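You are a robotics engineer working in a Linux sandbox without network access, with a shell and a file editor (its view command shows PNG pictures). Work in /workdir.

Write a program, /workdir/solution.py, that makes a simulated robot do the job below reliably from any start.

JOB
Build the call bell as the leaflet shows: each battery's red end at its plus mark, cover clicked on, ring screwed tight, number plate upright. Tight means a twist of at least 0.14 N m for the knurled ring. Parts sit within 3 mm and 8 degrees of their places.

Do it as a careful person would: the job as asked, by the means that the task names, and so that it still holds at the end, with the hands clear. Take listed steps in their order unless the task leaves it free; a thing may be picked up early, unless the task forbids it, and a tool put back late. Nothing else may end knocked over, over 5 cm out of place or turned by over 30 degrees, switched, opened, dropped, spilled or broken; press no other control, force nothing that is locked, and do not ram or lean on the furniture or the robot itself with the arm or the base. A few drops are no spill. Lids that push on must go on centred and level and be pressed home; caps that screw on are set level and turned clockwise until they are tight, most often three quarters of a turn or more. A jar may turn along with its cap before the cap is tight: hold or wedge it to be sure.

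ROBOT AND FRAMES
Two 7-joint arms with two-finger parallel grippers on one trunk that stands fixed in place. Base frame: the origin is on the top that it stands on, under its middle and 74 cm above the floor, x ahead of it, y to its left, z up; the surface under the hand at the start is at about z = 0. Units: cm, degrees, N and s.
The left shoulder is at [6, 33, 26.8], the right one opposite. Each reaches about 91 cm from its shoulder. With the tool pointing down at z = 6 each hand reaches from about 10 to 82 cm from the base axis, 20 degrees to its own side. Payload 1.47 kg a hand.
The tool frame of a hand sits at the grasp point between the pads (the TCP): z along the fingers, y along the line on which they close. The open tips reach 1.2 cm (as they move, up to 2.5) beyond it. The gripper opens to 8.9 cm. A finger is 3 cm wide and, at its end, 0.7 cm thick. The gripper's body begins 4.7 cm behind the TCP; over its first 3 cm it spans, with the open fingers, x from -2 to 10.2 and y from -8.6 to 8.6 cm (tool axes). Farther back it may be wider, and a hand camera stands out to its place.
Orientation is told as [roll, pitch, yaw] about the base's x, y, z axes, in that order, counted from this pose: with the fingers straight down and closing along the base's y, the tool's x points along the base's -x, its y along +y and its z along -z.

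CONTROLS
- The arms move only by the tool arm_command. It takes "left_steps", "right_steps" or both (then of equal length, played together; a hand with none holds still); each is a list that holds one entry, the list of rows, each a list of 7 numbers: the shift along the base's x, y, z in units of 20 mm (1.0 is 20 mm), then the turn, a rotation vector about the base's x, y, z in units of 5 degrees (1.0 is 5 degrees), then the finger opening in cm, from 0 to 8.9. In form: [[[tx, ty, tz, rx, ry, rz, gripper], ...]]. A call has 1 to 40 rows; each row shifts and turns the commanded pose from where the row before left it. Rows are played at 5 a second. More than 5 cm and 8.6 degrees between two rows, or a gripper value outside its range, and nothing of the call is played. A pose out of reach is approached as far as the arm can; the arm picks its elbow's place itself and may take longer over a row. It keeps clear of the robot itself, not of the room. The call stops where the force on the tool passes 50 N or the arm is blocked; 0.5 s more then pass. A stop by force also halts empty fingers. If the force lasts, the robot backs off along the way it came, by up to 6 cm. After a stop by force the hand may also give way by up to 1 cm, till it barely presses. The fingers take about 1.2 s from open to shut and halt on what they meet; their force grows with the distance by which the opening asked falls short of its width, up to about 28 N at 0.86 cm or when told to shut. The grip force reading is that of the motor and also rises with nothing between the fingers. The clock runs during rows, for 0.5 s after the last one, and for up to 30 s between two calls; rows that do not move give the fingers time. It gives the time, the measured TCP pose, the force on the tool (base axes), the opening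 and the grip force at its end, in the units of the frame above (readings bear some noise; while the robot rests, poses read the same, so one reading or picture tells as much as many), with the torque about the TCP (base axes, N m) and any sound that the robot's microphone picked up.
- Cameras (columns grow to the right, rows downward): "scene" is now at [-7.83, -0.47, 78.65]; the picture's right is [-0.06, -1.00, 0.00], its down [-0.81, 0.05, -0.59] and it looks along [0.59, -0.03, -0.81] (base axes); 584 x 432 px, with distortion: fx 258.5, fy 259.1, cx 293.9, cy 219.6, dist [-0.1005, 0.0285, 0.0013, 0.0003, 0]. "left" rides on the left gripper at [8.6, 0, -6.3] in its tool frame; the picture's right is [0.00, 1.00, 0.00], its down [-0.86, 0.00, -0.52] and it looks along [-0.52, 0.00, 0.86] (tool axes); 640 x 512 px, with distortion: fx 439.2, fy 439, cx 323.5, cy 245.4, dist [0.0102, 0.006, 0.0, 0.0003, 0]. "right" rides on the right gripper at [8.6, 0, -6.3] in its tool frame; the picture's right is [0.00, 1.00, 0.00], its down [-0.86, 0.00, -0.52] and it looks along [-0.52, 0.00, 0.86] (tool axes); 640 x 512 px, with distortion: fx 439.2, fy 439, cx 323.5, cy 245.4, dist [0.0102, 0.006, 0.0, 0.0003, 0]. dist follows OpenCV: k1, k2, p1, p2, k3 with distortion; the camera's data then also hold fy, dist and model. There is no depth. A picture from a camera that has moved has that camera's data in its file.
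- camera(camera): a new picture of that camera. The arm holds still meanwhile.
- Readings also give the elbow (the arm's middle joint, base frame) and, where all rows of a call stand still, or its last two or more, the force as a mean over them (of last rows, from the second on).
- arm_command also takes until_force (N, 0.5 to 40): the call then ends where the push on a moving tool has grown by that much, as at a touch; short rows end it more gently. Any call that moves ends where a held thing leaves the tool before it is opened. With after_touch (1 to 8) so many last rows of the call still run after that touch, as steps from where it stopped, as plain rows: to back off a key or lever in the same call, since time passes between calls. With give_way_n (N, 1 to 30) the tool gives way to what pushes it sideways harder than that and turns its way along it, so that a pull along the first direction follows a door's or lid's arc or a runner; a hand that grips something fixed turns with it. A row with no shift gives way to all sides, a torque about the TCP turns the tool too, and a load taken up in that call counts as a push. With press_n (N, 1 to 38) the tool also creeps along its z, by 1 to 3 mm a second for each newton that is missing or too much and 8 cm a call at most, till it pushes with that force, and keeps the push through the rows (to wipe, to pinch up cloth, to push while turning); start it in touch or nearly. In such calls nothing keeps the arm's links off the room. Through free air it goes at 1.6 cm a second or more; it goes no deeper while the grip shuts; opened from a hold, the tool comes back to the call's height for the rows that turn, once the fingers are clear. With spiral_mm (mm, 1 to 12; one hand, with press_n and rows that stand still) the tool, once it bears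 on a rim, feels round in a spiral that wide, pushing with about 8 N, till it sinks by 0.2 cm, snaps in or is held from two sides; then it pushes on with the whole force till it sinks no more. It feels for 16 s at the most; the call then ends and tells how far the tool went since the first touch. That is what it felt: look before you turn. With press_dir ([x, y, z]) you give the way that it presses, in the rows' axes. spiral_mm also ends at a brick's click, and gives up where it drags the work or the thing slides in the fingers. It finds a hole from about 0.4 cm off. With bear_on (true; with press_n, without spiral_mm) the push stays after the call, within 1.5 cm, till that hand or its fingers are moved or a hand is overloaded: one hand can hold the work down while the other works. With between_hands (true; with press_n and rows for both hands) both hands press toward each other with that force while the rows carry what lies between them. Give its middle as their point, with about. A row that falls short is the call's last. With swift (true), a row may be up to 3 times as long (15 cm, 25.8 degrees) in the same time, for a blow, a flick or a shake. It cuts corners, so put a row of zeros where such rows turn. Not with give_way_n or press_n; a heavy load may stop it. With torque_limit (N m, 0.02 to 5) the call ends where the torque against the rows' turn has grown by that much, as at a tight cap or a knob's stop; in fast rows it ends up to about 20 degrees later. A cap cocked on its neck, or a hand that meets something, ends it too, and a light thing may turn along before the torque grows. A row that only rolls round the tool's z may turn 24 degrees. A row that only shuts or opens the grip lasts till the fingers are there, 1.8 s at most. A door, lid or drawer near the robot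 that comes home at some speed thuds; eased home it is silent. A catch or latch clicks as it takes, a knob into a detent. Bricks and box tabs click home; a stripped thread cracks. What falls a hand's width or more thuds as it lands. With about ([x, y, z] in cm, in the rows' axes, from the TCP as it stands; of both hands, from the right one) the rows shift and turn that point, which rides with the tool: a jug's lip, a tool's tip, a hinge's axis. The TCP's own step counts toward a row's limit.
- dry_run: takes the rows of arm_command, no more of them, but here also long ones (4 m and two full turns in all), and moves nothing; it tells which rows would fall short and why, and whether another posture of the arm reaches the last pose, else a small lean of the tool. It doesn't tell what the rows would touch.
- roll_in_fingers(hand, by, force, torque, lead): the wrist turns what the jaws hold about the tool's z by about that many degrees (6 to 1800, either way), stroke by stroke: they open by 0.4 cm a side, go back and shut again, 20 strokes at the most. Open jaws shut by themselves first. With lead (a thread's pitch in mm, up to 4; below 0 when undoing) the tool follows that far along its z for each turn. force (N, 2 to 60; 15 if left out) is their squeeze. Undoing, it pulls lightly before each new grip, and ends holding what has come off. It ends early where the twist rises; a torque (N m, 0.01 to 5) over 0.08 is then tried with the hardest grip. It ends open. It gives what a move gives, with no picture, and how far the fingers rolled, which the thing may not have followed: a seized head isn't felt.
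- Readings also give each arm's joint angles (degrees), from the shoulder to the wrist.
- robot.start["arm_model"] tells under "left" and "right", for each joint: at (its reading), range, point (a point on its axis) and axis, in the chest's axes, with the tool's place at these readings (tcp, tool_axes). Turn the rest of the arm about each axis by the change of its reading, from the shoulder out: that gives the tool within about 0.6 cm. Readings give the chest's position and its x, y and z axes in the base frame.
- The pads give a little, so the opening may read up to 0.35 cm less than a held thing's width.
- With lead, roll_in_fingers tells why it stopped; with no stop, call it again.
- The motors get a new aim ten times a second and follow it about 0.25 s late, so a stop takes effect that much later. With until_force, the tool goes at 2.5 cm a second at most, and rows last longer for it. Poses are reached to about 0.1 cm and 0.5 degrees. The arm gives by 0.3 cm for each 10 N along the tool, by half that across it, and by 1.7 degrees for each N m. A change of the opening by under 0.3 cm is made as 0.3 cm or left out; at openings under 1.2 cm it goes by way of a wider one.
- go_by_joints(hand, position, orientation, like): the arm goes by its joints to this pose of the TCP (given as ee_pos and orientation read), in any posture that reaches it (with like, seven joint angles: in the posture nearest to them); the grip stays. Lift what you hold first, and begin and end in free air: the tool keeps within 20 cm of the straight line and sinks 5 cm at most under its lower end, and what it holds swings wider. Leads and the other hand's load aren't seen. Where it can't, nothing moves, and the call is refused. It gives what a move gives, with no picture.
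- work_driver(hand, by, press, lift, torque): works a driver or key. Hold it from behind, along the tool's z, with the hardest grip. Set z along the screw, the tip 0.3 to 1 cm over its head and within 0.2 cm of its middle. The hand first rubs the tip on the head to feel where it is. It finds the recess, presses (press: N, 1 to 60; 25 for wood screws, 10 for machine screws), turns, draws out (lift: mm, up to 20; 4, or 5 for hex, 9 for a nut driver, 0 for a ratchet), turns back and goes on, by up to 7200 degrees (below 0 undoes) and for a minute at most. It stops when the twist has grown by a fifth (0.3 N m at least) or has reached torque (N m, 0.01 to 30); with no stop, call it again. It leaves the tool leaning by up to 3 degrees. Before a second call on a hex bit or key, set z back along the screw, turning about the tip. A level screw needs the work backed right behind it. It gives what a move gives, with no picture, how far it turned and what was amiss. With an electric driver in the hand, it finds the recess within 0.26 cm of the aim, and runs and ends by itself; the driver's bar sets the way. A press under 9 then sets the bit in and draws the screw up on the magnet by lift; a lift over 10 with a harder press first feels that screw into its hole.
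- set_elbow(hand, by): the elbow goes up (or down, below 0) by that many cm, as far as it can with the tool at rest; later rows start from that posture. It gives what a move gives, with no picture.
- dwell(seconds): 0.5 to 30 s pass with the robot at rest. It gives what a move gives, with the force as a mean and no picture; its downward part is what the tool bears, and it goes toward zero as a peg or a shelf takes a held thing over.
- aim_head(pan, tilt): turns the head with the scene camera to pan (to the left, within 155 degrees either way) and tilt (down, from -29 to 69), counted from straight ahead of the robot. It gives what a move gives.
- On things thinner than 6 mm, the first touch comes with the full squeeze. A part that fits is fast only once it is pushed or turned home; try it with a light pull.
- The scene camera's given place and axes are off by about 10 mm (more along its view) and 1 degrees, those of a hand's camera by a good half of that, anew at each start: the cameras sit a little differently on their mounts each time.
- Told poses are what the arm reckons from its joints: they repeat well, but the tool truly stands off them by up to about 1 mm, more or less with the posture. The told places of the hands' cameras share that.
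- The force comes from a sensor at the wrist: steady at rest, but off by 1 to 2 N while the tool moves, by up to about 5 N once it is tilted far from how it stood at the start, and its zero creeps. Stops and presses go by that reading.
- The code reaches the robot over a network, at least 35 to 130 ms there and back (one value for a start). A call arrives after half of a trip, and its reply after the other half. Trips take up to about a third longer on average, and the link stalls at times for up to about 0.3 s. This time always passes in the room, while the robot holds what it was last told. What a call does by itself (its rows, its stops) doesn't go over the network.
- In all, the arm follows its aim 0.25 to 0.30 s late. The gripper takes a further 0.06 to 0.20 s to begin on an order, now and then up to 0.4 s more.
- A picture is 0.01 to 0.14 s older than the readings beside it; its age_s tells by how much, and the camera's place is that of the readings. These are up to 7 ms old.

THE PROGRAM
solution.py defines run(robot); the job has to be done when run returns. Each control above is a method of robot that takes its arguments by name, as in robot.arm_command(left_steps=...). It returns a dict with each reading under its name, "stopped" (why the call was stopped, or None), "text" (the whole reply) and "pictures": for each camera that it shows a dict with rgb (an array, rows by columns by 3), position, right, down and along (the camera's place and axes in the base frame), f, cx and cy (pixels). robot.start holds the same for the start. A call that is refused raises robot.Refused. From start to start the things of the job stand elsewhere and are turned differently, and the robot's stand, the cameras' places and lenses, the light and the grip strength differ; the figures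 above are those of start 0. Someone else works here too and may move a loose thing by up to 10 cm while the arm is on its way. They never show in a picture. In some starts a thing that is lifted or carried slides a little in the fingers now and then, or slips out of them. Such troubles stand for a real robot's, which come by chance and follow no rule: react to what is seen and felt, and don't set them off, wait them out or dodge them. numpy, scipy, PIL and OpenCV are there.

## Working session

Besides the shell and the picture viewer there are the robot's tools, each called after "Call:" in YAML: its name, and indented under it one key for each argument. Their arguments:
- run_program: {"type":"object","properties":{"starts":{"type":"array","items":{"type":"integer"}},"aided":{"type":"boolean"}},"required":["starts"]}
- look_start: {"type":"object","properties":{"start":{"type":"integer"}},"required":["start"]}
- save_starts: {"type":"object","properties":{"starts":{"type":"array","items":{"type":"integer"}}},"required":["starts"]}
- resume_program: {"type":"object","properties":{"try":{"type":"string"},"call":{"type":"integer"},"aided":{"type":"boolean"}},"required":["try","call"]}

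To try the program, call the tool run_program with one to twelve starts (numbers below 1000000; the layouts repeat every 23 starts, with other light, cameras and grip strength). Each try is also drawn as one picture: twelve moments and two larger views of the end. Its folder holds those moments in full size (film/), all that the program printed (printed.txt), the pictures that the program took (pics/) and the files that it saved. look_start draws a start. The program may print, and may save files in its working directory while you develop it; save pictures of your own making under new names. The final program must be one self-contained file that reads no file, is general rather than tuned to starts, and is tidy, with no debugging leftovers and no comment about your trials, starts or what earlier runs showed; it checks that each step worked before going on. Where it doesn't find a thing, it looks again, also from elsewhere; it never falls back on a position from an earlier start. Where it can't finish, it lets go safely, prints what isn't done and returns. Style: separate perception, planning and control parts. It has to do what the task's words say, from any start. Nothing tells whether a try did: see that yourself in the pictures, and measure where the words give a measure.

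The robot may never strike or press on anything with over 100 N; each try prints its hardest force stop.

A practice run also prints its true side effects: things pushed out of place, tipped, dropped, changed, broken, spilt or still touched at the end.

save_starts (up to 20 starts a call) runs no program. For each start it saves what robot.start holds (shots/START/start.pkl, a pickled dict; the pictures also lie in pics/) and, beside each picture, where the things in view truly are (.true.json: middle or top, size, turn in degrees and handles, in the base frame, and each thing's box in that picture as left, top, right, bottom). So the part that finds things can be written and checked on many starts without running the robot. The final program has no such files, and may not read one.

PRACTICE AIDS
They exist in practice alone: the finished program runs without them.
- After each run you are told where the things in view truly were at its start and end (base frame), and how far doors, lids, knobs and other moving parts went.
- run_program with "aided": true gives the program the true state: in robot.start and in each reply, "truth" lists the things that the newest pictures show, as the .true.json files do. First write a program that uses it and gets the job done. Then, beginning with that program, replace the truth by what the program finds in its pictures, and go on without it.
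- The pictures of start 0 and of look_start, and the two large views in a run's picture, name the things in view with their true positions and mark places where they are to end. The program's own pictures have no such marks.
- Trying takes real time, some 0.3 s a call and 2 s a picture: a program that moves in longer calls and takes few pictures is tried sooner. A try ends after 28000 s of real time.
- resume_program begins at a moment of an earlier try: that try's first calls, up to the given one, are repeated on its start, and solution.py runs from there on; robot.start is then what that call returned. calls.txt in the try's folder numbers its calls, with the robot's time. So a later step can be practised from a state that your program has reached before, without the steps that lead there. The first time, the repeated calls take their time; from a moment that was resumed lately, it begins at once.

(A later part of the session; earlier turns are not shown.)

```bash
cd /workdir && sed -n 456,990p solution.py
```

```text
        self.edges = np.zeros((1, 3))

    def set_top(self, points):
        """Takes the table top to reach as far as these points and the things on it."""
        points = np.concatenate([points] + [apply(thing.frame, thing.shape.corners) for thing in self.things])
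        self.edges = ConvexHull(points[:, :2]).equations

    def overhang(self, points):
        """How far each point lies beyond the table's edge."""
        return (points[..., :2] @ self.edges[:, :2].T + self.edges[:, 2]).max(-1)

    def all(self, *kinds):
        return [thing for thing in self.things if thing.kind in kinds]

    def first(self, kind):
        return next(iter(self.all(kind)), None)

    def besides(self, *things):
        return [thing for thing in self.things if thing not in things]


MAST = [Drum(4.8, (0, 4.8)), Drum(4.2, (4.8, 8)),
        Box((-14, 7.1), (-2.6, 2.6), (8, 10.8)), Box((-10, 2.2), (-2.2, 2.2), (10.8, 70))]
EASY_RANGE = np.array([(-170, 170), (-63, 110), (-90, 90), (29, 170), (-170, 170), (-90, 170), (-166, 166)])
WIDE_OPEN = 8.9
PAD_HALF = 1.55
CAMERA_MOUNT = shift(8.6, 0, -6.3) @ turn(y=-31.1) @ turn(z=90)


def tip_depth(opening):
    """How far the fingertips reach beyond the TCP; they swing on links."""
    return np.sqrt(5.5 ** 2 - ((opening - 1.9) / 2) ** 2) - 3.0


def finger_boxes(opening):
    tip, inner = tip_depth(opening), opening / 2
    boxes = []
    for side in (-1, 1):
        boxes.append(Box(around(0, PAD_HALF), side * np.array([inner, inner + 0.7]), (tip - 4.2, tip)))
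        boxes.append(Box((-0.95, 0.95), side * np.array([inner + 0.7, inner + 1.25]), (tip - 4.2, tip - 1.0)))
    return boxes


def link_boxes(opening):
    tip, inner = tip_depth(opening), opening / 2
    return [Box((-1.9, 1.9), side * np.array([inner + 0.3, inner + 3.0]), (-4.7, tip - 3.4)) for side in (-1, 1)]


def body_boxes(opening):
    knuckle = 5.5 + 0.35 * opening
    return link_boxes(opening) + [
        Box((-3.4, 3.4), (-5.2, 5.2), (-15, -4.7)), Box((-1.9, 1.9), (-knuckle, knuckle), (-9, -4.5)),
        Box((3.4, 11.1), (-1.9, 1.9), (-9.6, -5.5)), Box((-5.8, -3.4), (-2.5, 2.5), (-11, -7))]


@lru_cache
def fingertip_points(opening):
    """Points close together on the ends of the fingers, in the tool frame."""
    points = np.concatenate([box.skin(0.27) for box in finger_boxes(opening)[::2]])
    return points[points[:, 2] > tip_depth(opening) - 1.4]


@lru_cache
def gripper_points(opening):
    """Points on the fingers and points on the rest of the gripper, in the tool frame."""
    fingers = np.concatenate([box.skin(0.8) for box in finger_boxes(opening)])
    body = np.concatenate([box.skin(3.5) for box in body_boxes(opening)])
    return fingers[fingers[:, 2] > tip_depth(opening) - 3], body


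class Chain:
    """The kinematics of one arm."""

    def __init__(self, start, hand):
        model = start["arm_model"][hand]
        chest = pose(start["chest position"], np.transpose(start["chest axes"]))
        self.zero = np.array(model["at"], float)
        self.limits = np.clip(np.array(model["range"], float) + (6, -6), EASY_RANGE[:, :1], EASY_RANGE[:, 1:])
        self.points = apply(chest, model["point"])
        self.axes = unit(np.array(model["axis"], float) @ chest[:3, :3].T)
        self.tool = chest @ pose(model["tcp"], Rotation.from_matrix(np.transpose(model["tool_axes"])).as_matrix())
        self.shoulder = self.points[0]
        self.column = [Drum(radius, zs, self.shoulder[:2])
                       for radius, zs in ((6.4, (0, 1.3)), (5.0, (1.3, 14)), (6.5, (14, 33)))]

    def forward(self, joints):
        """For each row of joint angles: the tool's pose, the joints' places and their axes."""
        angles = np.radians(np.atleast_2d(joints) - self.zero)
        frames = np.tile(np.eye(4), (len(angles), 1, 1))
        points, axes = [], []
        for point, axis, angle in zip(self.points, self.axes, angles.T):
            points.append(frames[:, :3, :3] @ point + frames[:, :3, 3])
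            axes.append(frames[:, :3, :3] @ axis)
            cross = np.cross(np.eye(3), axis)
            step = np.tile(np.eye(4), (len(angles), 1, 1))
            angle = angle[:, None, None]
            step[:, :3, :3] += np.sin(angle) * cross + (1 - np.cos(angle)) * (cross @ cross)
            step[:, :3, 3] = point - step[:, :3, :3] @ point
            frames = frames @ step
        return frames @ self.tool, np.stack(points, 1), np.stack(axes, 1)

    def solve(self, tools, seeds, free_rounds=0):
        """Joint angles near the seeds for each tool pose, and whether they reach it.

        For the first free_rounds, the last joint may go round past its stop.
        """
        joints = np.array(np.broadcast_to(seeds, (len(tools), 7)), float)
        at_stop = np.zeros(joints.shape, bool)
        for index in range(20 + free_rounds):
            now, points, axes = self.forward(joints)
            spin = Rotation.from_matrix(tools[:, :3, :3] @ now[:, :3, :3].swapaxes(1, 2)).as_rotvec()
            error = np.c_[tools[:, :3, 3] - now[:, :3, 3], 20 * spin]
            ease = np.where(at_stop, 0.01, [1, 1, 0.3, 1, 0.6, 1, 1])
            rates = np.concatenate([np.cross(axes, now[:, None, :3, 3] - points), 20 * axes], 2) * ease[..., None]
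            gram = rates.swapaxes(1, 2) @ rates + 0.5 * np.eye(6)
            step = np.degrees((rates @ np.linalg.solve(gram, error[..., None]))[..., 0]) * ease
            wanted = joints + step * np.minimum(1, 20 / np.maximum(np.abs(step).max(1, keepdims=True), 1e-9))
            joints = np.clip(wanted, *self.limits.T)
            if index < free_rounds:
                joints[:, 6] = wanted[:, 6] = (wanted[:, 6] + 180) % 360 - 180
            at_stop = joints != wanted
        return joints, (np.linalg.norm(error, axis=1) < 0.1) & (np.abs(joints[:, 2]) < 75)

    def postures(self, tools):
        """Joint angles with the elbow up for each tool pose; close to the shoulder the wrist is turned over."""
        out = tools[:, :3, 3] - 12 * tools[:, :3, 2] - self.shoulder
        bearing = np.degrees(np.arctan2(out[:, 1], out[:, 0])) * np.sign(self.axes[0, 2])
        joints, reached = np.zeros((len(tools), 7)), np.zeros(len(tools), bool)
        for seed, limit in (((20, 0, 100, 0, 60), np.inf), ((-5, 0, 155, 150, -25), 32), ((-5, 0, 155, -150, -25), 32)):
            todo = ~reached & (np.hypot(out[:, 0], out[:, 1]) < limit)
            if todo.any():
                seeds = np.c_[bearing[todo], np.tile([*seed, 0], (todo.sum(), 1))]
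                now, _, axes = self.forward(seeds)
                wanted, has = tools[todo, :3, 0], now[:, :3, 0]
                seeds[:, 6] = np.degrees(np.arctan2((np.cross(has, wanted) * axes[:, 6]).sum(1), (has * wanted).sum(1)))
                joints[todo], reached[todo] = self.solve(tools[todo], seeds, 10)
        return joints, reached

    def spheres(self, joints):
        """Centres and radii of balls that cover the arm from the upper arm to the flange."""
        tools, points, axes = self.forward(joints)
        elbow, wrist, flange = points[:, 3], points[:, 5], points[:, 6]
        bend = wrist + axes[:, 4] * ((elbow - wrist) * axes[:, 4]).sum(1, keepdims=True)
        centres = [(points[:, 0] + points[:, 2]) / 2, points[:, 2], elbow]
        centres += [bend + share * (wrist - bend) for share in (0, 0.2, 0.4, 0.6, 0.8, 1)]
        centres += [flange - depth * tools[:, :3, 2] for depth in (9.7, 5, 0.5)]
        return np.stack(centres, 1), np.array([8, 8, 9, 7, 6.5, 6.5, 6.5, 7, 7.5, 7, 6, 5.5])

    @lru_cache
    def all_spheres(self, joints):
        """Centres and radii of balls that cover the column, the arm and the gripper in one posture."""
        centres, radii = self.spheres(joints)
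        column = grid(*self.shoulder[:2, None], (4, 12, 20, 28))
        hand = apply(self.forward(joints)[0][0], [(0, 0, -9), (8, 0, -8), (0, 0, -1)])
        return np.r_[column, centres[0], hand], np.r_[5.5, 5.5, 7, 7, radii, 9, 4, 7]

    def bodies(self, joints):
        """Convex heaps of points that cover the arm, with its column and its gripper."""
        centres, radii = self.spheres(joints)
        ball = unit(grid((-1, 0, 1), (-1, 0, 1), (-1, 0, 1)))
        balls = [centre + radius * ball for centre, radius in zip([self.shoulder, *centres[0]], [8, *radii])]
        hand = apply(self.forward(joints)[0][0], np.concatenate(gripper_points(WIDE_OPEN)))
        column = np.concatenate([solid.corners() for solid in self.column])
        return [column, hand] + [np.r_[a, b] for a, b in zip(balls, balls[1:])]


# ======================================================================================
# Perception: pictures, and models fitted to their edges
# ======================================================================================

def told_pose(picture):
    axes = np.transpose([picture["right"], picture["down"], picture["along"]])
    return pose(picture["position"], Rotation.from_matrix(axes).as_matrix())


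class Camera:
    """What has been learned about a camera: how it truly sits, and how it shows the table's colour."""

    def __init__(self, mount=None):
        self.mount = mount
        self.error = np.eye(4)
        self.calibrated = False
        self.table = None
        self.first_views = []


class View:
    """One picture, with the gripper's place at that moment if the camera rides on one."""

    def __init__(self, camera, picture, opening=None, robot_bodies=()):
        self.camera, self.opening, self.robot_bodies = camera, opening, list(robot_bodies)
        self.told = told_pose(picture)
        self.tool = None if camera.mount is None else self.told @ inverse(camera.mount)
        self.focal = np.array([picture["f"], picture.get("fy", picture["f"])], float)
        self.centre = np.array([picture["cx"], picture["cy"]], float)
        self.lens = np.array(picture.get("dist", np.zeros(5)), float)
        self.rgb = cv2.GaussianBlur(np.asarray(picture["rgb"], np.float32)[..., :3], (0, 0), 0.8)
        self.size = np.array(self.rgb.shape[1::-1])
        self.cache = {}

    @property
    def frame(self):
        return self.told @ self.camera.error

    @property
    def eye(self):
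        return self.frame[:3, 3]

    def project(self, points):
        back = inverse(self.frame)
        x, y, z = back[:3, :3] @ np.reshape(points, (-1, 3)).T + back[:3, 3:]
        x, y = x / np.maximum(z, 0.5), y / np.maximum(z, 0.5)
        k1, k2, p1, p2, k3 = self.lens
        r = np.minimum(x * x + y * y, 2.5)
        gain = 1 + r * (k1 + r * (k2 + r * k3)) + 2 * np.clip(p1 * y + p2 * x, -0.01, 0.01)
        pixels = np.stack([(x * gain + p2 * r) * self.focal[0], (y * gain + p1 * r) * self.focal[1]], -1) + self.centre
        return pixels.reshape(*np.shape(points)[:-1], 2)

    def rays(self, pixels):
        matrix = np.c_[np.diag([*self.focal, 1])[:, :2], [*self.centre, 1]]
        flat = cv2.undistortPoints(np.array(pixels, float).reshape(-1, 1, 2), matrix, self.lens)[:, 0]
        return unit(np.c_[flat, np.ones(len(flat))] @ self.frame[:3, :3].T)

    def on_level(self, pixels, height):
        """Where the rays through the pixels meet the level plane at that height."""
        rays = self.rays(pixels)
        return self.eye + rays * ((height - self.eye[2]) / np.minimum(rays[:, 2:], -0.05))

    def indices(self, pixels):
        return tuple(np.clip(pixels[..., k] + 0.5, 0, self.size[k] - 1).astype(int) for k in (1, 0))

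    def read(self, image, pixels):
        """The values of an image at the nearest pixels."""
        return image[self.indices(pixels)]

    def shows(self, points, things=()):
        """Which points lie in the picture, and are hidden neither by the fingers nor by the things."""
        pixels = self.project(points)
        shown = ((pixels > 4) & (pixels < self.size - 5)).all(1)
        if self.tool is not None:
            back = inverse(self.tool)
            eye, local = apply(back, self.eye), apply(back, points)
            for box in finger_boxes(self.opening) + link_boxes(self.opening):
                shown &= ~box.hides(eye, local, 0.15 if self.camera.calibrated else 1.3)
        nearer = points + 0.3 * unit(self.eye - points)
        for thing in things:
            if shown.any() and thing.may_hide(self.eye, points[shown]):
                shown &= ~thing.hides(self.eye, nearer, 1.0 if thing.kind == "leaflet" else 0.05)
        return shown


def outline(thing, view, others, spacing=7.0):
    """Points on the thing's edges that the view shows, in the thing's frame, and the edges' normals in the picture."""
    if thing.imprint is not None:
        shown = view.shows(apply(thing.frame, thing.imprint[0]), others)
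        return thing.imprint[0][shown], thing.imprint[1][shown]
    step = spacing * np.linalg.norm(thing.middle - view.eye) / view.focal[0]
    eye = apply(inverse(thing.frame), view.eye)
    lines = [line for solid in thing.shape.solids + thing.shape.marks for line in solid.edges(eye, step)]
    points, directions = (np.concatenate(column) for column in zip(*lines))
    placed = apply(thing.frame, points)
    along = view.project(apply(thing.frame, points + 0.01 * directions)) - view.project(placed)
    shown = view.shows(placed, others) & ~thing.hides(view.eye, placed, -0.04)
    shown &= np.linalg.norm(along, axis=1) > 0.0025 * spacing / step
    if thing.shape.soft:
        across = 0.06 * unit(np.cross(points - eye, directions))
        beside = [thing.hides(view.eye, apply(thing.frame, 2 * (points + side * across) - eye), 0) for side in (-1, 1)]
        shown &= ~(beside[0] & beside[1])
    return points[shown], (unit(along) @ [[0, 1], [-1, 0]])[shown]


def nearest_edges(view, pixels, normals, reach):
    """The strongest edge within reach along each normal, and whether there is one."""
    steps = np.arange(-reach - 1.5, reach + 1.6, 0.5)
    where = (pixels[:, None] + steps[:, None] * normals[:, None]).astype(np.float32)
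    sideways = (normals @ [[0, 1], [-1, 0]]).astype(np.float32)[:, None]
    profile = sum(cv2.remap(view.rgb, where + k * sideways, None, cv2.INTER_LINEAR) for k in (-1.5, 0, 1.5)) / 3
    slope = np.linalg.norm(profile[:, 4:] - profile[:, :-4], axis=2)
    left, middle, right = slope[:, :-2], slope[:, 1:-1], slope[:, 2:]
    peaks = middle * (middle >= left) * (middle > right)
    best = (np.sqrt(peaks) * np.exp(-0.5 * (steps[3:-3] / reach) ** 2)).argmax(1)
    a, b, c = (values[np.arange(len(best)), best] for values in (left, peaks, right))
    offset = steps[3:-3][best] + 0.5 * np.clip(0.5 * (c - a) / np.maximum(2 * b - a - c, 1e-6), -1, 1)
    return pixels + offset[:, None] * normals, b > 3.0 + 0.02 * profile.mean((1, 2))


def fit_edges(thing, views, others, spread, reaches=(3, 2, 1.5), axes=None, spacing=7.0):
    """Moves the thing till the model's edges lie on the pictures'.

    spread is how far the thing may go in each of its six freedoms (along the base's axes or the given ones).
    Returns the share of edge points that agree with each view.
    """
    start, pivot = thing.frame, pose(thing.middle, axes)

    def place(values):
        thing.frame = pivot @ nudge(values * spread) @ inverse(pivot) @ start

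    def misses(values):
        place(values)
        return [((view.project(apply(thing.frame, points)) - edges) * normals).sum(1)
                for view, points, normals, edges, _ in matches]

    values = np.zeros(6)
    for reach in reaches:
        matches = []
        for view in views:
            points, normals = outline(thing, view, others, spacing)
            if len(points):
                edges, found = nearest_edges(view, view.project(apply(thing.frame, points)), normals, reach)
                matches.append((view, points[found], normals[found], edges[found], len(points)))
        if sum(len(match[1]) for match in matches) < 12:
            thing.frame = start
            return np.zeros(len(views))
        for _ in range(4):
            miss = np.concatenate(misses(values))
            rates = np.transpose([np.concatenate(misses(values + step)) - miss for step in 0.01 * np.eye(6)]) / 0.01
            weighted = rates.T / (1 + (miss / (0.3 * reach)) ** 2)
            values = values - np.linalg.solve(weighted @ rates + np.eye(6), weighted @ miss + values)
        place(values)
    shares = {match[0]: (np.abs(miss) < 1.0).sum() / match[4] for match, miss in zip(matches, misses(values))}
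    return np.array([shares.get(view, 0.0) for view in views])


# ======================================================================================
# Perception: searching the pictures for things
# ======================================================================================

def ramp(values, zero, one):
    return np.clip((values - zero) / (one - zero), 0, 1)


def tones(view):
    """Lightness, redness and blueness of each pixel, on a log scale on which the table is zero."""
    logs = np.log((view.rgb * (120 / view.camera.table).astype(np.float32) + 6) / 126)
    return 0.6 * logs[..., 0] + 0.4 * logs[..., 1], logs[..., 0] - logs[..., 1], logs[..., 2] - logs[..., 1]


def likeness(view, colour):
    """How much each pixel looks like that colour, from 0 to 1."""
    if colour not in view.cache:
        light, red, blue = tones(view)
        pale, ruddy = blue - red, red + 0.45 * blue
        cool = ramp(ruddy, 0.1, 0.04)
        view.cache[colour] = {
            "red": lambda: ramp(ruddy, 0.2, 0.4) * np.maximum(ramp(red + 0.8 * light, 0.2, 0.4), ramp(red, 0.78, 0.95)),
            "cloth": lambda: ramp(ruddy, 0.35, 0.5) * ramp(light, -1.5, -1.2) * ramp(red, 1.0, 0.85),
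            "green": lambda: ramp(red, -0.05, -0.18) * ramp(blue, 0.03, -0.08) * ramp(light, 0.55, 0.35),
            "brass": lambda: np.maximum(ramp(blue, -0.28, -0.45) * ramp(red, -0.25, -0.1) * ramp(ruddy, 0.25, 0.1),
                                        ramp(light, 0.4, 0.55) * ramp(pale, 0.1, -0.1)),
            "dark": lambda: ramp(light, -0.25, -0.7) * ramp(ruddy, 0.45, 0.3) * ramp(blue, -0.55, -0.35),
            "white": lambda: ramp(pale, 0.04, 0.12) * ramp(light, -0.4, -0.1),
            "grey": lambda: ramp(pale, 0.02, 0.14) * ramp(light, 0.1, -0.1) * ramp(light, -1.1, -0.8) * cool,
            "drab": lambda: ramp(pale, 0.0, 0.07) * ramp(light, 0.1, -0.1) * ramp(light, -1.3, -1.0) * cool,
            "print": lambda: ramp(pale, 0.04, 0.11) * ramp(light, -1.0, -0.6) * cool,
            "cream": lambda: ramp(pale, -0.24, -0.12) * ramp(light, -0.8, -0.4) * ramp(ruddy, 0.15, 0.08),
            "table": lambda: ramp(np.abs(light), 0.45, 0.3) * ramp(np.hypot(red, blue), 0.12, 0.08),
            "ink": lambda: lettering(view, light),
            "blank": lambda: likeness(view, "cream") * (1 - likeness(view, "ink")),
            "wood": lambda: (ramp(pale, -0.12, -0.24) * ramp(blue, -0.55, -0.38)
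                             * ramp(ruddy, 0.25, 0.12) * ramp(red, 0, 0.08)),
        }[colour]().astype(np.float16)
    return view.cache[colour]


def lettering(view, light):
    """How much each pixel seems to lie among thin dark strokes on a light ground."""
    size = max(2, round(0.55 * view.focal[0] / view.eye[2]))
    strokes = cv2.morphologyEx(light, cv2.MORPH_BLACKHAT, np.ones((2 * size + 1, 2 * size + 1)))
    return cv2.dilate(ramp(strokes, 0.25, 0.5) * ramp(light + strokes, -0.6, -0.3), np.ones((size | 1, size | 1)))


def edge_pixels(view):
    """Which pixels lie on an edge, and for each pixel the direction of the normal."""
    lifted = 16 * np.sqrt(view.rgb + 10)
    dx, dy = cv2.Sobel(lifted, cv2.CV_32F, 1, 0), cv2.Sobel(lifted, cv2.CV_32F, 0, 1)
    xx, xy, yy = (dx * dx).sum(2), (dx * dy).sum(2), (dy * dy).sum(2)
    strength, direction = np.sqrt(xx + yy), 0.5 * np.arctan2(2 * xy, xx - yy)
    low = max(14.0, 2.8 * float(np.median(strength)))
    slopes = [(4 * strength * wave(direction)).astype(np.int16) for wave in (np.cos, np.sin)]
    return cv2.Canny(*slopes, 4 * low, 7 * low, L2gradient=True) > 0, direction


def edge_distances(view):
    """For eight directions of the normal, each pixel's distance from the nearest edge that runs so."""
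    if "edges" not in view.cache:
        edges, direction = edge_pixels(view)
        groups = [edges & (np.cos(2 * direction - k * np.pi / 4) > 0.7) for k in range(8)]
        distances = [cv2.distanceTransform(np.uint8(~group), cv2.DIST_L2, 3) for group in groups]
        view.cache["edges"] = np.minimum(distances, 60).astype(np.float16)
    return view.cache["edges"]


def open_pixels(view, things):
    """The part of the picture that shows neither the robot nor one of the things."""
    mask = np.zeros(view.rgb.shape[:2], np.uint8)
    mask[2:-2, 2:-2] = 1
    bodies = [apply(thing.frame, thing.shape.corners) for thing in things if "board" not in thing.kind]
    bodies += view.robot_bodies
    if view.tool is not None:
        swell = 0.1 if view.camera.calibrated else 1.0
        boxes = finger_boxes(view.opening) + link_boxes(view.opening)
        bodies += [apply(view.tool, box.corners(swell)) for box in boxes]
    for corners in bodies:
        ahead = apply(inverse(view.frame), corners)[:, 2] > 0.6
        if ahead.any():
            cv2.fillConvexPoly(mask, cv2.convexHull(np.int32(np.rint(view.project(corners[ahead])))), 0)
    return mask


def scatter(frame, pivot, values):
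    """Copies of a pose, each shifted and turned about the pivot by a row of values."""
    turns = Rotation.from_rotvec(values[:, 3:], degrees=True).as_matrix()
    frames = np.tile(frame, (len(values), 1, 1))
    frames[:, :3, :3] = turns @ frame[:3, :3]
    frames[:, :3, 3] = pivot + turns @ (frame[:3, 3] - pivot) + values[:, :3]
    return frames


class Search:
    """Looks for a thing in some views, leaving out the other things' pixels and what lies behind its supports."""

    def __init__(self, thing, views, others, supports=(), fallen=False):
        self.thing, self.shape, self.views, self.supports = thing, thing.shape, views, supports
        fallen = fallen or not thing.upright
        self.paint = fallen and self.shape.falls.paint or self.shape.paint
        self.mistakes = range(0, 360, 45) if fallen else self.shape.mistakes
        self.masks = [open_pixels(view, others) for view in views]
        self.random = np.random.default_rng(0)

    def colour_score(self, frames):
        """For each pose, how well the colours are there where the thing would have them."""
        score = 1.0
        for colour, points in self.paint.items():
            hits, seen = 0.0, 0.15
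            for view, mask in zip(self.views, self.masks):
                pixels = view.project(apply(frames, points))
                visible = view.read(mask, pixels)
                hits = hits + (visible * view.read(likeness(view, colour), pixels)).mean(1, dtype=float)
                seen = seen + visible.mean(1)
            score = score * (hits / seen) ** (1 / len(self.paint))
        return score

    def edge_score(self, frames, outlines, slack):
        """For each pose, the share of its outlines that lies within about slack cm of an edge."""
        hits, seen = 0.0, 0.15
        for view, mask, (points, normals) in zip(self.views, self.masks, outlines):
            if len(points):
                pixels = view.project(apply(frames, points))
                bins = np.rint(np.arctan2(normals[:, 1], normals[:, 0]) * 8 / np.pi).astype(int) % 8
                tolerance = max(1.5, slack * view.focal[0] / np.linalg.norm(frames[0, :3, 3] - view.eye))
                gaps = edge_distances(view)[(bins, *view.indices(pixels))].astype(np.float32)
                visible = view.read(mask, pixels)
                hits = hits + (visible / (1 + (gaps / tolerance) ** 2)).mean(1)
                seen = seen + visible.mean(1)
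        return hits / seen

    def outlines(self, thing):
        result = []
        for view in self.views:
            size = thing.shape.reach * view.focal[0] / np.linalg.norm(thing.middle - view.eye)
            result.append(outline(thing, view, self.supports, np.clip(size / 7, 3, 22)))
        return result

    def score(self, thing):
        frames = thing.frame[None]
        return float(np.sqrt(self.colour_score(frames) * self.edge_score(frames, self.outlines(thing), 0.05))[0])

    def refine(self, frame, spread, rounds=12, count=160, axes=np.eye(3)):
        """The best pose near the given one, by drawing poses ever closer around the best ones."""
        thing = self.thing.at(frame)
        root = np.kron(np.eye(2), axes) * spread
        covariance = root @ root.T
        for index in range(rounds):
            if index % 3 == 0:
                outlines = self.outlines(thing)
            values = self.random.normal(size=(count, 6)) @ np.linalg.cholesky(covariance + 1e-8 * np.eye(6)).T
            frames = scatter(thing.frame, thing.middle, values)
            slack = 0.32 * np.sqrt(np.trace(covariance[:3, :3]))
            scores = self.colour_score(frames) + 1.5 * self.edge_score(frames, outlines, slack)
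            best = values[np.argsort(scores)[-count // 9:]]
            thing.frame = scatter(thing.frame, thing.middle, best.mean(0)[None])[0]
            covariance = 0.35 * covariance + 0.65 * best.T @ best / len(best)
        return thing

    def guesses(self, rests, allowed, count, draws=2500):
        """Likely poses, each one of the resting poses shifted and turned on the table, that lie well apart."""
        colour, points = list(self.paint.items())[-1]
        frames = []
        for view, mask in zip(self.views, self.masks):
            rows, columns = np.nonzero((likeness(view, colour) > 0.5) & (mask > 0))
            if len(rows):
                chosen = self.random.integers(len(rows), size=draws)
                turns = scatter(np.eye(4), np.zeros(3), np.c_[np.zeros((draws, 5)), self.random.uniform(0, 360, draws)])
                tries = turns @ np.array(rests)[self.random.integers(len(rests), size=draws)]
                anchors = apply(tries, points[self.random.integers(len(points), size=draws)][:, None])[:, 0]
                tries[:, :2, 3] += (view.on_level(np.c_[columns, rows][chosen], anchors[:, 2:]) - anchors)[:, :2]
                frames.append(tries[allowed(tries[:, :3, 3])])
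        frames = np.concatenate(frames) if frames else np.zeros((0, 4, 4))
        scores = self.colour_score(frames) if len(frames) else np.zeros(0)
        result = []
        while len(result) < count and len(frames) and scores.max() > 0.25:
            result.append(frames[scores.argmax()])
            apart = np.linalg.norm(frames[:, :3, 3] - result[-1][:3, 3], axis=1) > 0.6 * self.shape.reach
            frames, scores = frames[apart], scores[apart]
        return result

    def find(self, rests, allowed, count):
        """Where the views may show the thing."""
        size = 0.12 * self.shape.reach + 0.3
        found = []
        for guess in self.guesses(rests, allowed, count):
            for yaw in self.mistakes:
                start = turned_about(apply(guess, self.shape.middle), yaw * UP, guess)
                thing = self.refine(start, (size, size, 0, 0, 0, 14), 9, 110)
                thing.score = self.score(thing)
                found.append(thing)
        return found


# ======================================================================================
# Perception: what stands where
# ======================================================================================

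LEVELS, FOOT_LEVELS = (0.0, 1.0), (FLOOR, 2.4, 3.5)
CONVINCING = 0.55
ON_TABLE = (0.3, 0.3, 0.01, 0.03, 0.03, 2)


def table_colour(views):
    """The commonest colour of the top in front of the robot."""
    spots = grid(np.arange(12.0, 80), np.arange(-30.0, 35), [0])
    samples = []
    for view in views:
        pixels = view.project(spots)
        samples.append(view.read(view.rgb, pixels[view.read(open_pixels(view, ()), pixels) > 0]) + 1)
```

```bash
cd /workdir && sed -n 990,1290p solution.py
```

```text
        samples.append(view.read(view.rgb, pixels[view.read(open_pixels(view, ()), pixels) > 0]) + 1)
    samples = np.concatenate(samples)
    samples = samples[samples.sum(1) > 0.6 * np.median(samples.sum(1))]
    hues = np.log(samples[:, [0, 2]] / samples[:, 1:2])
    near = cKDTree(hues).query_ball_point(hues[::10], 0.05)
    return np.median(samples[max(near, key=len)], axis=0)


def find_top(view):
    """Points all over the bare table top, as far as the view shows it in one piece."""
    xs, ys = np.arange(-40.0, 130), np.arange(-110.0, 110)
    spots = grid(xs, ys, [0])
    bare = view.read(likeness(view, "table") * open_pixels(view, ()), view.project(spots)) > 0.5
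    bare = cv2.morphologyEx(np.uint8(bare).reshape(len(xs), len(ys)), cv2.MORPH_OPEN, np.ones((3, 3)))
    labels = cv2.connectedComponents(cv2.dilate(bare, np.ones((15, 15))))[1].ravel()
    largest = np.bincount(labels, bare.ravel()).argmax()
    return spots[(labels == largest) & (bare.ravel() > 0)]


def within_reach(places):
    return (places[:, 0] > -30) & (np.linalg.norm(places[:, :2], axis=1) < 105) & (np.abs(places[:, 1]) < 68)


def sightings(thing, views, others, allowed, levels, count):
    """Poses in which the views may show a thing, best first; one that is astray may be in any lie that it can keep."""
    finds = []
    for lie in thing.shape.lies[:None if thing.astray else 1]:
        search = Search(thing, views, others, fallen=thing.astray)
        finds += search.find([shift(z=level) @ lie for level in levels], allowed, count)
    return sorted(finds, key=lambda find: -find.score)


def search_for(thing, views, others, allowed=within_reach, levels=LEVELS):
    """The convincing finds of a thing on the table or, if it is a part, at one of the levels; best first."""
    found = []
    for find in sightings(thing, views, others, allowed, levels if thing.kind in PARTS else [0.0], 4):
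        apart = all(np.linalg.norm(find.middle - other.middle) > 0.55 * thing.shape.reach for other in found)
        if apart and find.score > CONVINCING:
            found.append(find)
    return found


def find_leaflet(views):
    """The leaflet or None: of the likely finds, the one whose sheet covers most print and least table."""
    def accounted(find):
        sheet, total = find.shape.solids[0].moved(find.frame), 0.0
        for view, mask in zip(views, search.masks):
            pixels = np.argwhere(mask)[::13, ::-1]
            pixels = pixels[sheet.hides(view.eye, view.on_level(pixels, 0.0), 0.0)]
            total += view.read(likeness(view, "print") - likeness(view, "table"), pixels).sum(dtype=float)
        return total

    search = Search(Thing("leaflet"), views, ())
    finds = sightings(search.thing, views, (), within_reach, [0.0], 4)[:10]
    finds = [search.refine(find.frame, (1.5, 1.5, 0, 0, 0, 4)) for find in finds]
    return max((find for find in finds if search.score(find) > 0.45), key=accounted, default=None)


def find_boards(views, others):
    """The two boards: of all that look like one, the best two that do not overlap."""
    pairs = [(a, b) for a in search_for(Thing("battery board"), views, others) + [None]
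             for b in search_for(Thing("parts board"), views, others) + [None]
             if a is None or b is None or np.linalg.norm(a.middle - b.middle) > 14]
    boards = [board for board in max(pairs, key=lambda pair: sum(b.score for b in pair if b)) if board]
    for board in boards:
        fit_edges(board, views, others, ON_TABLE)
    return boards


def face_cradles(board, views, others):
    """Turns the battery board so that its posts are on the side where the views show them."""
    feet = np.array([stud.frame[:3, 3] for stud in board.shape.studs])
    sides = [board.frame, board.frame @ turn(z=180)]
    contrasts = []
    for frame in sides:
        values = [0.0]
        for view in views:
            patches = apply(frame, feet[:, None] + spread_over(0.45, 0.55, [-0.2], 7))
            shown = view.shows(patches.reshape(-1, 3), others).reshape(patches.shape[:2]).all(1)
            greys = np.log(view.read(view.rgb, view.project(patches[shown])).sum(-1) + 20)
            values += list(greys.std(1))
        contrasts.append(np.median(values))
    board.frame = sides[int(np.argmax(contrasts))]


def find_plate(board, views, others):
    """The plate in its stand, at either side of the parts board; the board is turned to match."""
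    search = Search(Thing("plate"), views, others)
    tries = []
    for side in (board.frame, board.frame @ turn(z=180)):
        plate = search.refine(side @ STAND, (0.25, 0.25, 0, 1, 1, 1.5), 6)
        plate.score = search.score(plate)
        tries.append((plate, side))
    plate, board.frame = max(tries, key=lambda pair: pair[0].score)
    return plate if plate.score > 0.45 else None


def find_cloth(views, things):
    """Points that fill the room which the red cloth may take up, or None."""
    step = 1.25
    xs, ys = np.arange(0, 115, step), np.arange(-60, 75, step)
    points = grid(xs, ys, np.arange(0.6, 13.5, step))
    votes, vetoes = np.zeros(len(points), bool), np.zeros(len(points), bool)
    for view in views:
        mask = cv2.morphologyEx(np.uint8(likeness(view, "cloth") > 0.5), cv2.MORPH_CLOSE, np.ones((11, 11)))
        pixels = view.project(points)
        shown = view.read(open_pixels(view, things), pixels) > 0
        votes |= shown & (view.read(mask, pixels) > 0)
        vetoes |= shown & (view.read(mask, pixels) == 0)
    filled = (votes & ~vetoes).reshape(len(xs), len(ys), -1)
    _, labels, stats, _ = cv2.connectedComponentsWithStats(np.uint8(filled[..., :2].any(2)))
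    ground = (labels > 0) & (stats[labels, cv2.CC_STAT_AREA] * step ** 2 > 50)
    heights = 1.5 + 1.7 * step * distance_transform_edt(ground)
    filled &= ground[..., None] & (points[:, 2].reshape(filled.shape) < heights[..., None])
    return cKDTree(points[filled.ravel()]) if filled.any() else None


def find_plus_marks(foot, views):
    """For each battery bay, the way along the foot's y (1 or -1) to its red plus mark; None if that is not clear."""
    cross = np.r_[spread_over(0.4, 0, [1.7]), spread_over(0, 0.4, [1.7])]
    ways = []
    for bay in BAYS:
        redness = []
        for way in (-1, 1):
            points = apply(foot.frame, cross + (bay, HOLDER[1] + 1.63 * way, 0))
            colours = np.concatenate([view.read(view.rgb, view.project(points[view.shows(points, [foot])]))
                                      for view in views])
            redness.append(np.median(colours[:, 0] - colours[:, 1]) if len(colours) else np.nan)
        if not abs(redness[1] - redness[0]) > 8:
            return None
        ways.append(1 if redness[1] > redness[0] else -1)
    return ways


def calibrate(camera, views):
    """Learns from a hand camera's first views how it shows the table and, by the wide open fingers, how it sits."""
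    views = camera.first_views = camera.first_views + views
    camera.table = table_colour(views)
    if len(views) < 3:
        return
    blend, tool = copy.copy(views[0]), views[0].tool
    blend.rgb, blend.tool, blend.robot_bodies, blend.cache = np.mean([view.rgb for view in views], 0), None, [], {}
    search, fits = Search(Thing("fingers"), [blend], ()), []
    for scale in (0.5, 0.8, 1.0, 1.2):
        fit = search.refine(tool, scale * np.array((0.8, 0.8, 0.8, 1, 1, 1)), 18, 300)
        fits.append((fit_edges(fit, [blend], (), (1, 1, 1, 2, 2, 2), (8, 4, 2, 1.5), spacing=2.0)[0], fit))
    share, fit = max(fits, key=lambda pair: pair[0])
    if share > 0.7:
        camera.error, camera.calibrated = inverse(blend.told) @ tool @ inverse(fit.frame) @ blend.frame, True


def straightened(thing):
    """The thing as it is or, if it is round, spun about its axis so that its y is level."""
    axis, (x, y, z) = thing.shape.axis, thing.frame[2, :3]
    if axis is None:
        return thing
    spin = np.degrees(np.arctan2(y, x) if axis else np.arctan2(-y, z))
    return thing.at(turned_about(thing.middle, spin * thing.frame[:3, axis], thing.frame))


def levelled(thing, levels):
    """The thing's pose if it lies flat at one of the levels, or None if it clearly does not."""
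    thing = straightened(thing)
    tilt = angle_between(thing.up, UP)
    frame = turned_about(thing.middle, unit(np.cross(thing.up, UP)) * tilt, thing.frame)
    sink = min((level + thing.lie[2, 3] - frame[2, 3] for level in levels), key=abs, default=np.inf)
    return shift(z=sink) @ frame if tilt < (15 if thing.shape.soft else 7) and abs(sink) < 0.45 else None


def pattern_match(part, views, others):
    """How clearly the views show the part's pattern where it would be; below zero, they show that it is not there."""
    points, total = apply(part.frame, part.shape.falls.pattern), 0.0
    for view in views if len(points) else ():
        pixels = view.project(points[view.shows(points, others) & ~part.hides(view.eye, points, -0.04)])
        own_edges = view.project(apply(part.frame, outline(part, view, (), 2.0)[0]))
        pixels = pixels[cdist(pixels, own_edges).min(1, initial=9) > 3]
        total += ((view.read(edge_distances(view).min(0), pixels) < 2) - 0.3).sum() / len(points)
    return total / len(views)


def free_fit(part, views, others, supports):
    """The share of agreeing edges and the best fit of a part in all freedoms; one astray is tried in all lies."""
    def nearby(places):
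        return np.linalg.norm((places - part.middle)[:, :2], axis=1) < 7

    apart = [other for other in others if other not in supports]
    starts = [(part, scale) for scale in (1.0, 1.0, 1.3, 0.3)]
    if part.astray:
        finds = sightings(part, views, apart, nearby, LEVELS + FOOT_LEVELS * len(supports), 1)
        starts += [(find, scale) for find in finds[:12] if find.score > finds[0].score - 0.2 for scale in (1.0, 0.3)]
    fits, as_fallen = [], Search(part, views, apart, supports, fallen=True)
    for start, scale in starts:
        on_edge = part.kind == "plate" and abs(start.lie[2, 1]) < 0.5
        spread = np.array((0.5, 0.3, 0.4, 3, 8, 4) if on_edge else (0.5, 0.5, 0.5, 14, 14, 8))
        search = Search(start, views, apart, supports)
        fit = straightened(search.refine(start.frame, scale * spread, 15, axes=start.frame[:3, :3]))
        share = fit_edges(fit, views, others, (0.3, 0.3, 0.3, 4, 4, 4)).mean()
        fits.append((share + part.astray * (as_fallen.score(fit) + pattern_match(fit, views, others)), share, fit))
    return max(fits, key=lambda each: each[0])[1:]


def pin_down(thing, views, others, seats=()):
    """Fits a part to close views, starting from its pose; returns its score in each view.

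    A pose that is level, on the table, a board or one of the seats, is preferred if it fits about as well.
    """
    supports = [other for other in others if other.kind == "foot" and other.distance(thing.middle) < 3.5]
    apart = [other for other in others if other not in supports]
    share, best = free_fit(thing, views, others, supports)
    levels = [seat[2, 3] for seat in seats if np.linalg.norm((seat - best.frame)[:2, 3]) < 0.5]
    on_foot = levels or any(foot.distance(np.r_[best.middle[:2], best.heights.min()]) < 0.3 for foot in supports)
    frame = levelled(best, levels if on_foot else LEVELS)
    if frame is not None:
        flat = thing.at(frame)
        flat_share = fit_edges(flat, views, others, (0.3, 0.3, 0.04, 0.05, 0.05, 3), (4, 3, 2, 1.5)).mean()
        if flat_share > share - 0.12:
            best = flat
        elif -0.15 < flat.middle[2] - best.middle[2] < (0.15 if on_foot else np.inf):
            best = thing.at(frame)
    thing.frame = shift(z=max(0.0, -best.heights.min())) @ straightened(best).frame
    return np.array([Search(thing, [view], apart, supports).score(best) for view in views])


def take_imprint(part, view, others, doubt):
    """Fits a held part whose place along the pads is in doubt, and notes every edge that it shows between them."""
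    across, part.imprint = view.tool[:3, 1], None
    along = unit(np.cross(across, UP))
    level = np.c_[along, across, np.cross(along, across)]
    if doubt > 0.3:
        part.frame = Search(part, [view], ()).refine(part.frame, (doubt, 0.02, 0.02, 0, 0.3, 0), 15, axes=level).frame
    fit_edges(part, [view], others, (0.12, 0.05, 0.004, 0.1, 0.4, 0.3), (6, 4, 2, 1.5), level)
    edges, direction = edge_pixels(view)
    pixels, normals = np.argwhere(edges)[:, ::-1], np.c_[np.cos(direction[edges]), np.sin(direction[edges])]
    inside = part.hides(view.eye, view.eye + 30 * view.rays(pixels), 0.06)
    points, turned = outline(part, view, (), 2.0)
    covered = ~view.shows(apply(part.frame, points), others)
    points, turned = points[covered], turned[covered]
    if inside.any():
        pixels, normals = pixels[inside][::1 + inside.sum() // 500], normals[inside][::1 + inside.sum() // 500]
        pixels, found = nearest_edges(view, pixels, normals, 1.5)
        track = view.eye + np.arange(4, 18, 0.05)[:, None] * view.rays(pixels)[:, None]
        spots = track[np.arange(len(track)), np.maximum(part.distance(track), 0).argmin(1)]
        found &= view.shows(spots, others)
        points, turned = np.r_[points, apply(inverse(part.frame), spots[found])], np.r_[turned, normals[found]]
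    part.imprint = points, turned


def imprint_match(part, view):
    """The share of the imprint's crosswise edges, which any slide between the pads would move, that the view shows."""
    points, normals = outline(part, view, ())
    crosswise = np.abs(normals[:, 1]) > 0.5
    if not crosswise.any():
        return 0.0
    pixels = view.project(apply(part.frame, points[crosswise]))
    edges, found = nearest_edges(view, pixels, normals[crosswise], 2)
    return float((found & (np.linalg.norm(edges - pixels, axis=1) < 1.2)).mean())


def fit_load(part, view):
    """Follows a part where it has clearly moved between the pads; tells whether it has slid or swung by much."""
    axes, steady = view.tool[:3, :3], imprint_match(part, view)
    fits = [(max(steady + 0.2, 0.55), part)]
    for scale in (0.2, 0.5, 1.0, 1.5) if steady < 0.65 else ():
        spread = scale * np.array((0.5, 0.02, 0.5, 0.3, 10, 0.3))
        slid = Search(part, [view], ()).refine(part.frame, spread, 15, axes=axes)
        fit_edges(slid, [view], (), (0.2, 0.03, 0.2, 0.2, 3, 0.2), axes=axes)
        offset, spin = difference(slid.frame, part.frame)
        fits.append((imprint_match(slid, view) - 0.08 * np.linalg.norm(offset) - 0.005 * np.linalg.norm(spin), slid))
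    best = max(fits, key=lambda pair: pair[0])[1]
    offset, spin = (axes.T @ change for change in difference(best.frame, part.frame))
    part.frame = best.frame
    return np.hypot(offset[0], offset[2]) > 0.2 or abs(spin[1]) > 3


def keep_track(thing, views, others, freedom=ON_TABLE, reaches=(8, 5, 3, 1.5)):
    """Corrects the pose of the foot or a board; tells whether the views show it about where it was."""
    search, fits = Search(thing, views, others), []
    for spread in (0.0, 0.4, 1.2):
        fit = search.refine(thing.frame, spread * np.array((1, 1, 0, 0, 0, 5)), 9 if spread else 0)
        fits.append((fit_edges(fit, views, others, freedom, reaches).mean() - spread / 8, fit))
    share, fit = max(fits, key=lambda pair: pair[0])
    if share > 0.35:
        thing.frame = standing(*fit.frame[:2, 3], 0, yaw_of(fit.frame))
    return share > 0.35


# ======================================================================================
# Planning: grips and seats
# ======================================================================================

DOWN = turn(x=180)
PICK_LIFT, PICK_BACK = 2.8, 3.2
LEANS = {0: 0, 12: 0.7, -12: 1.2, 24: 1.6, -24: 2.6, 35: 2.8, 46: 4.0, 55: 5.5}
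CORNER_LEANS = {25: 0, 34: 0.8, 17: 1, 44: 2, -25: 1.5, -17: 2, 0: 4}
STEEP_LEANS = {-34: 4, 55: 5.5, 64: 7}
FORWARD_LEANS, BACKWARD_LEANS = {46: 0, 55: 0, 59: 0, 64: 0.5}, {-27: 1, -34: 1}
TIPPING_SLIDES = np.array([0, 0.45, 0.8, 1.4])
LOW_TIPS = 0.1


def holds(headings, leans, slides=(0.0,), skews=(0,), rises=(0.0,), extra=0.0):
```

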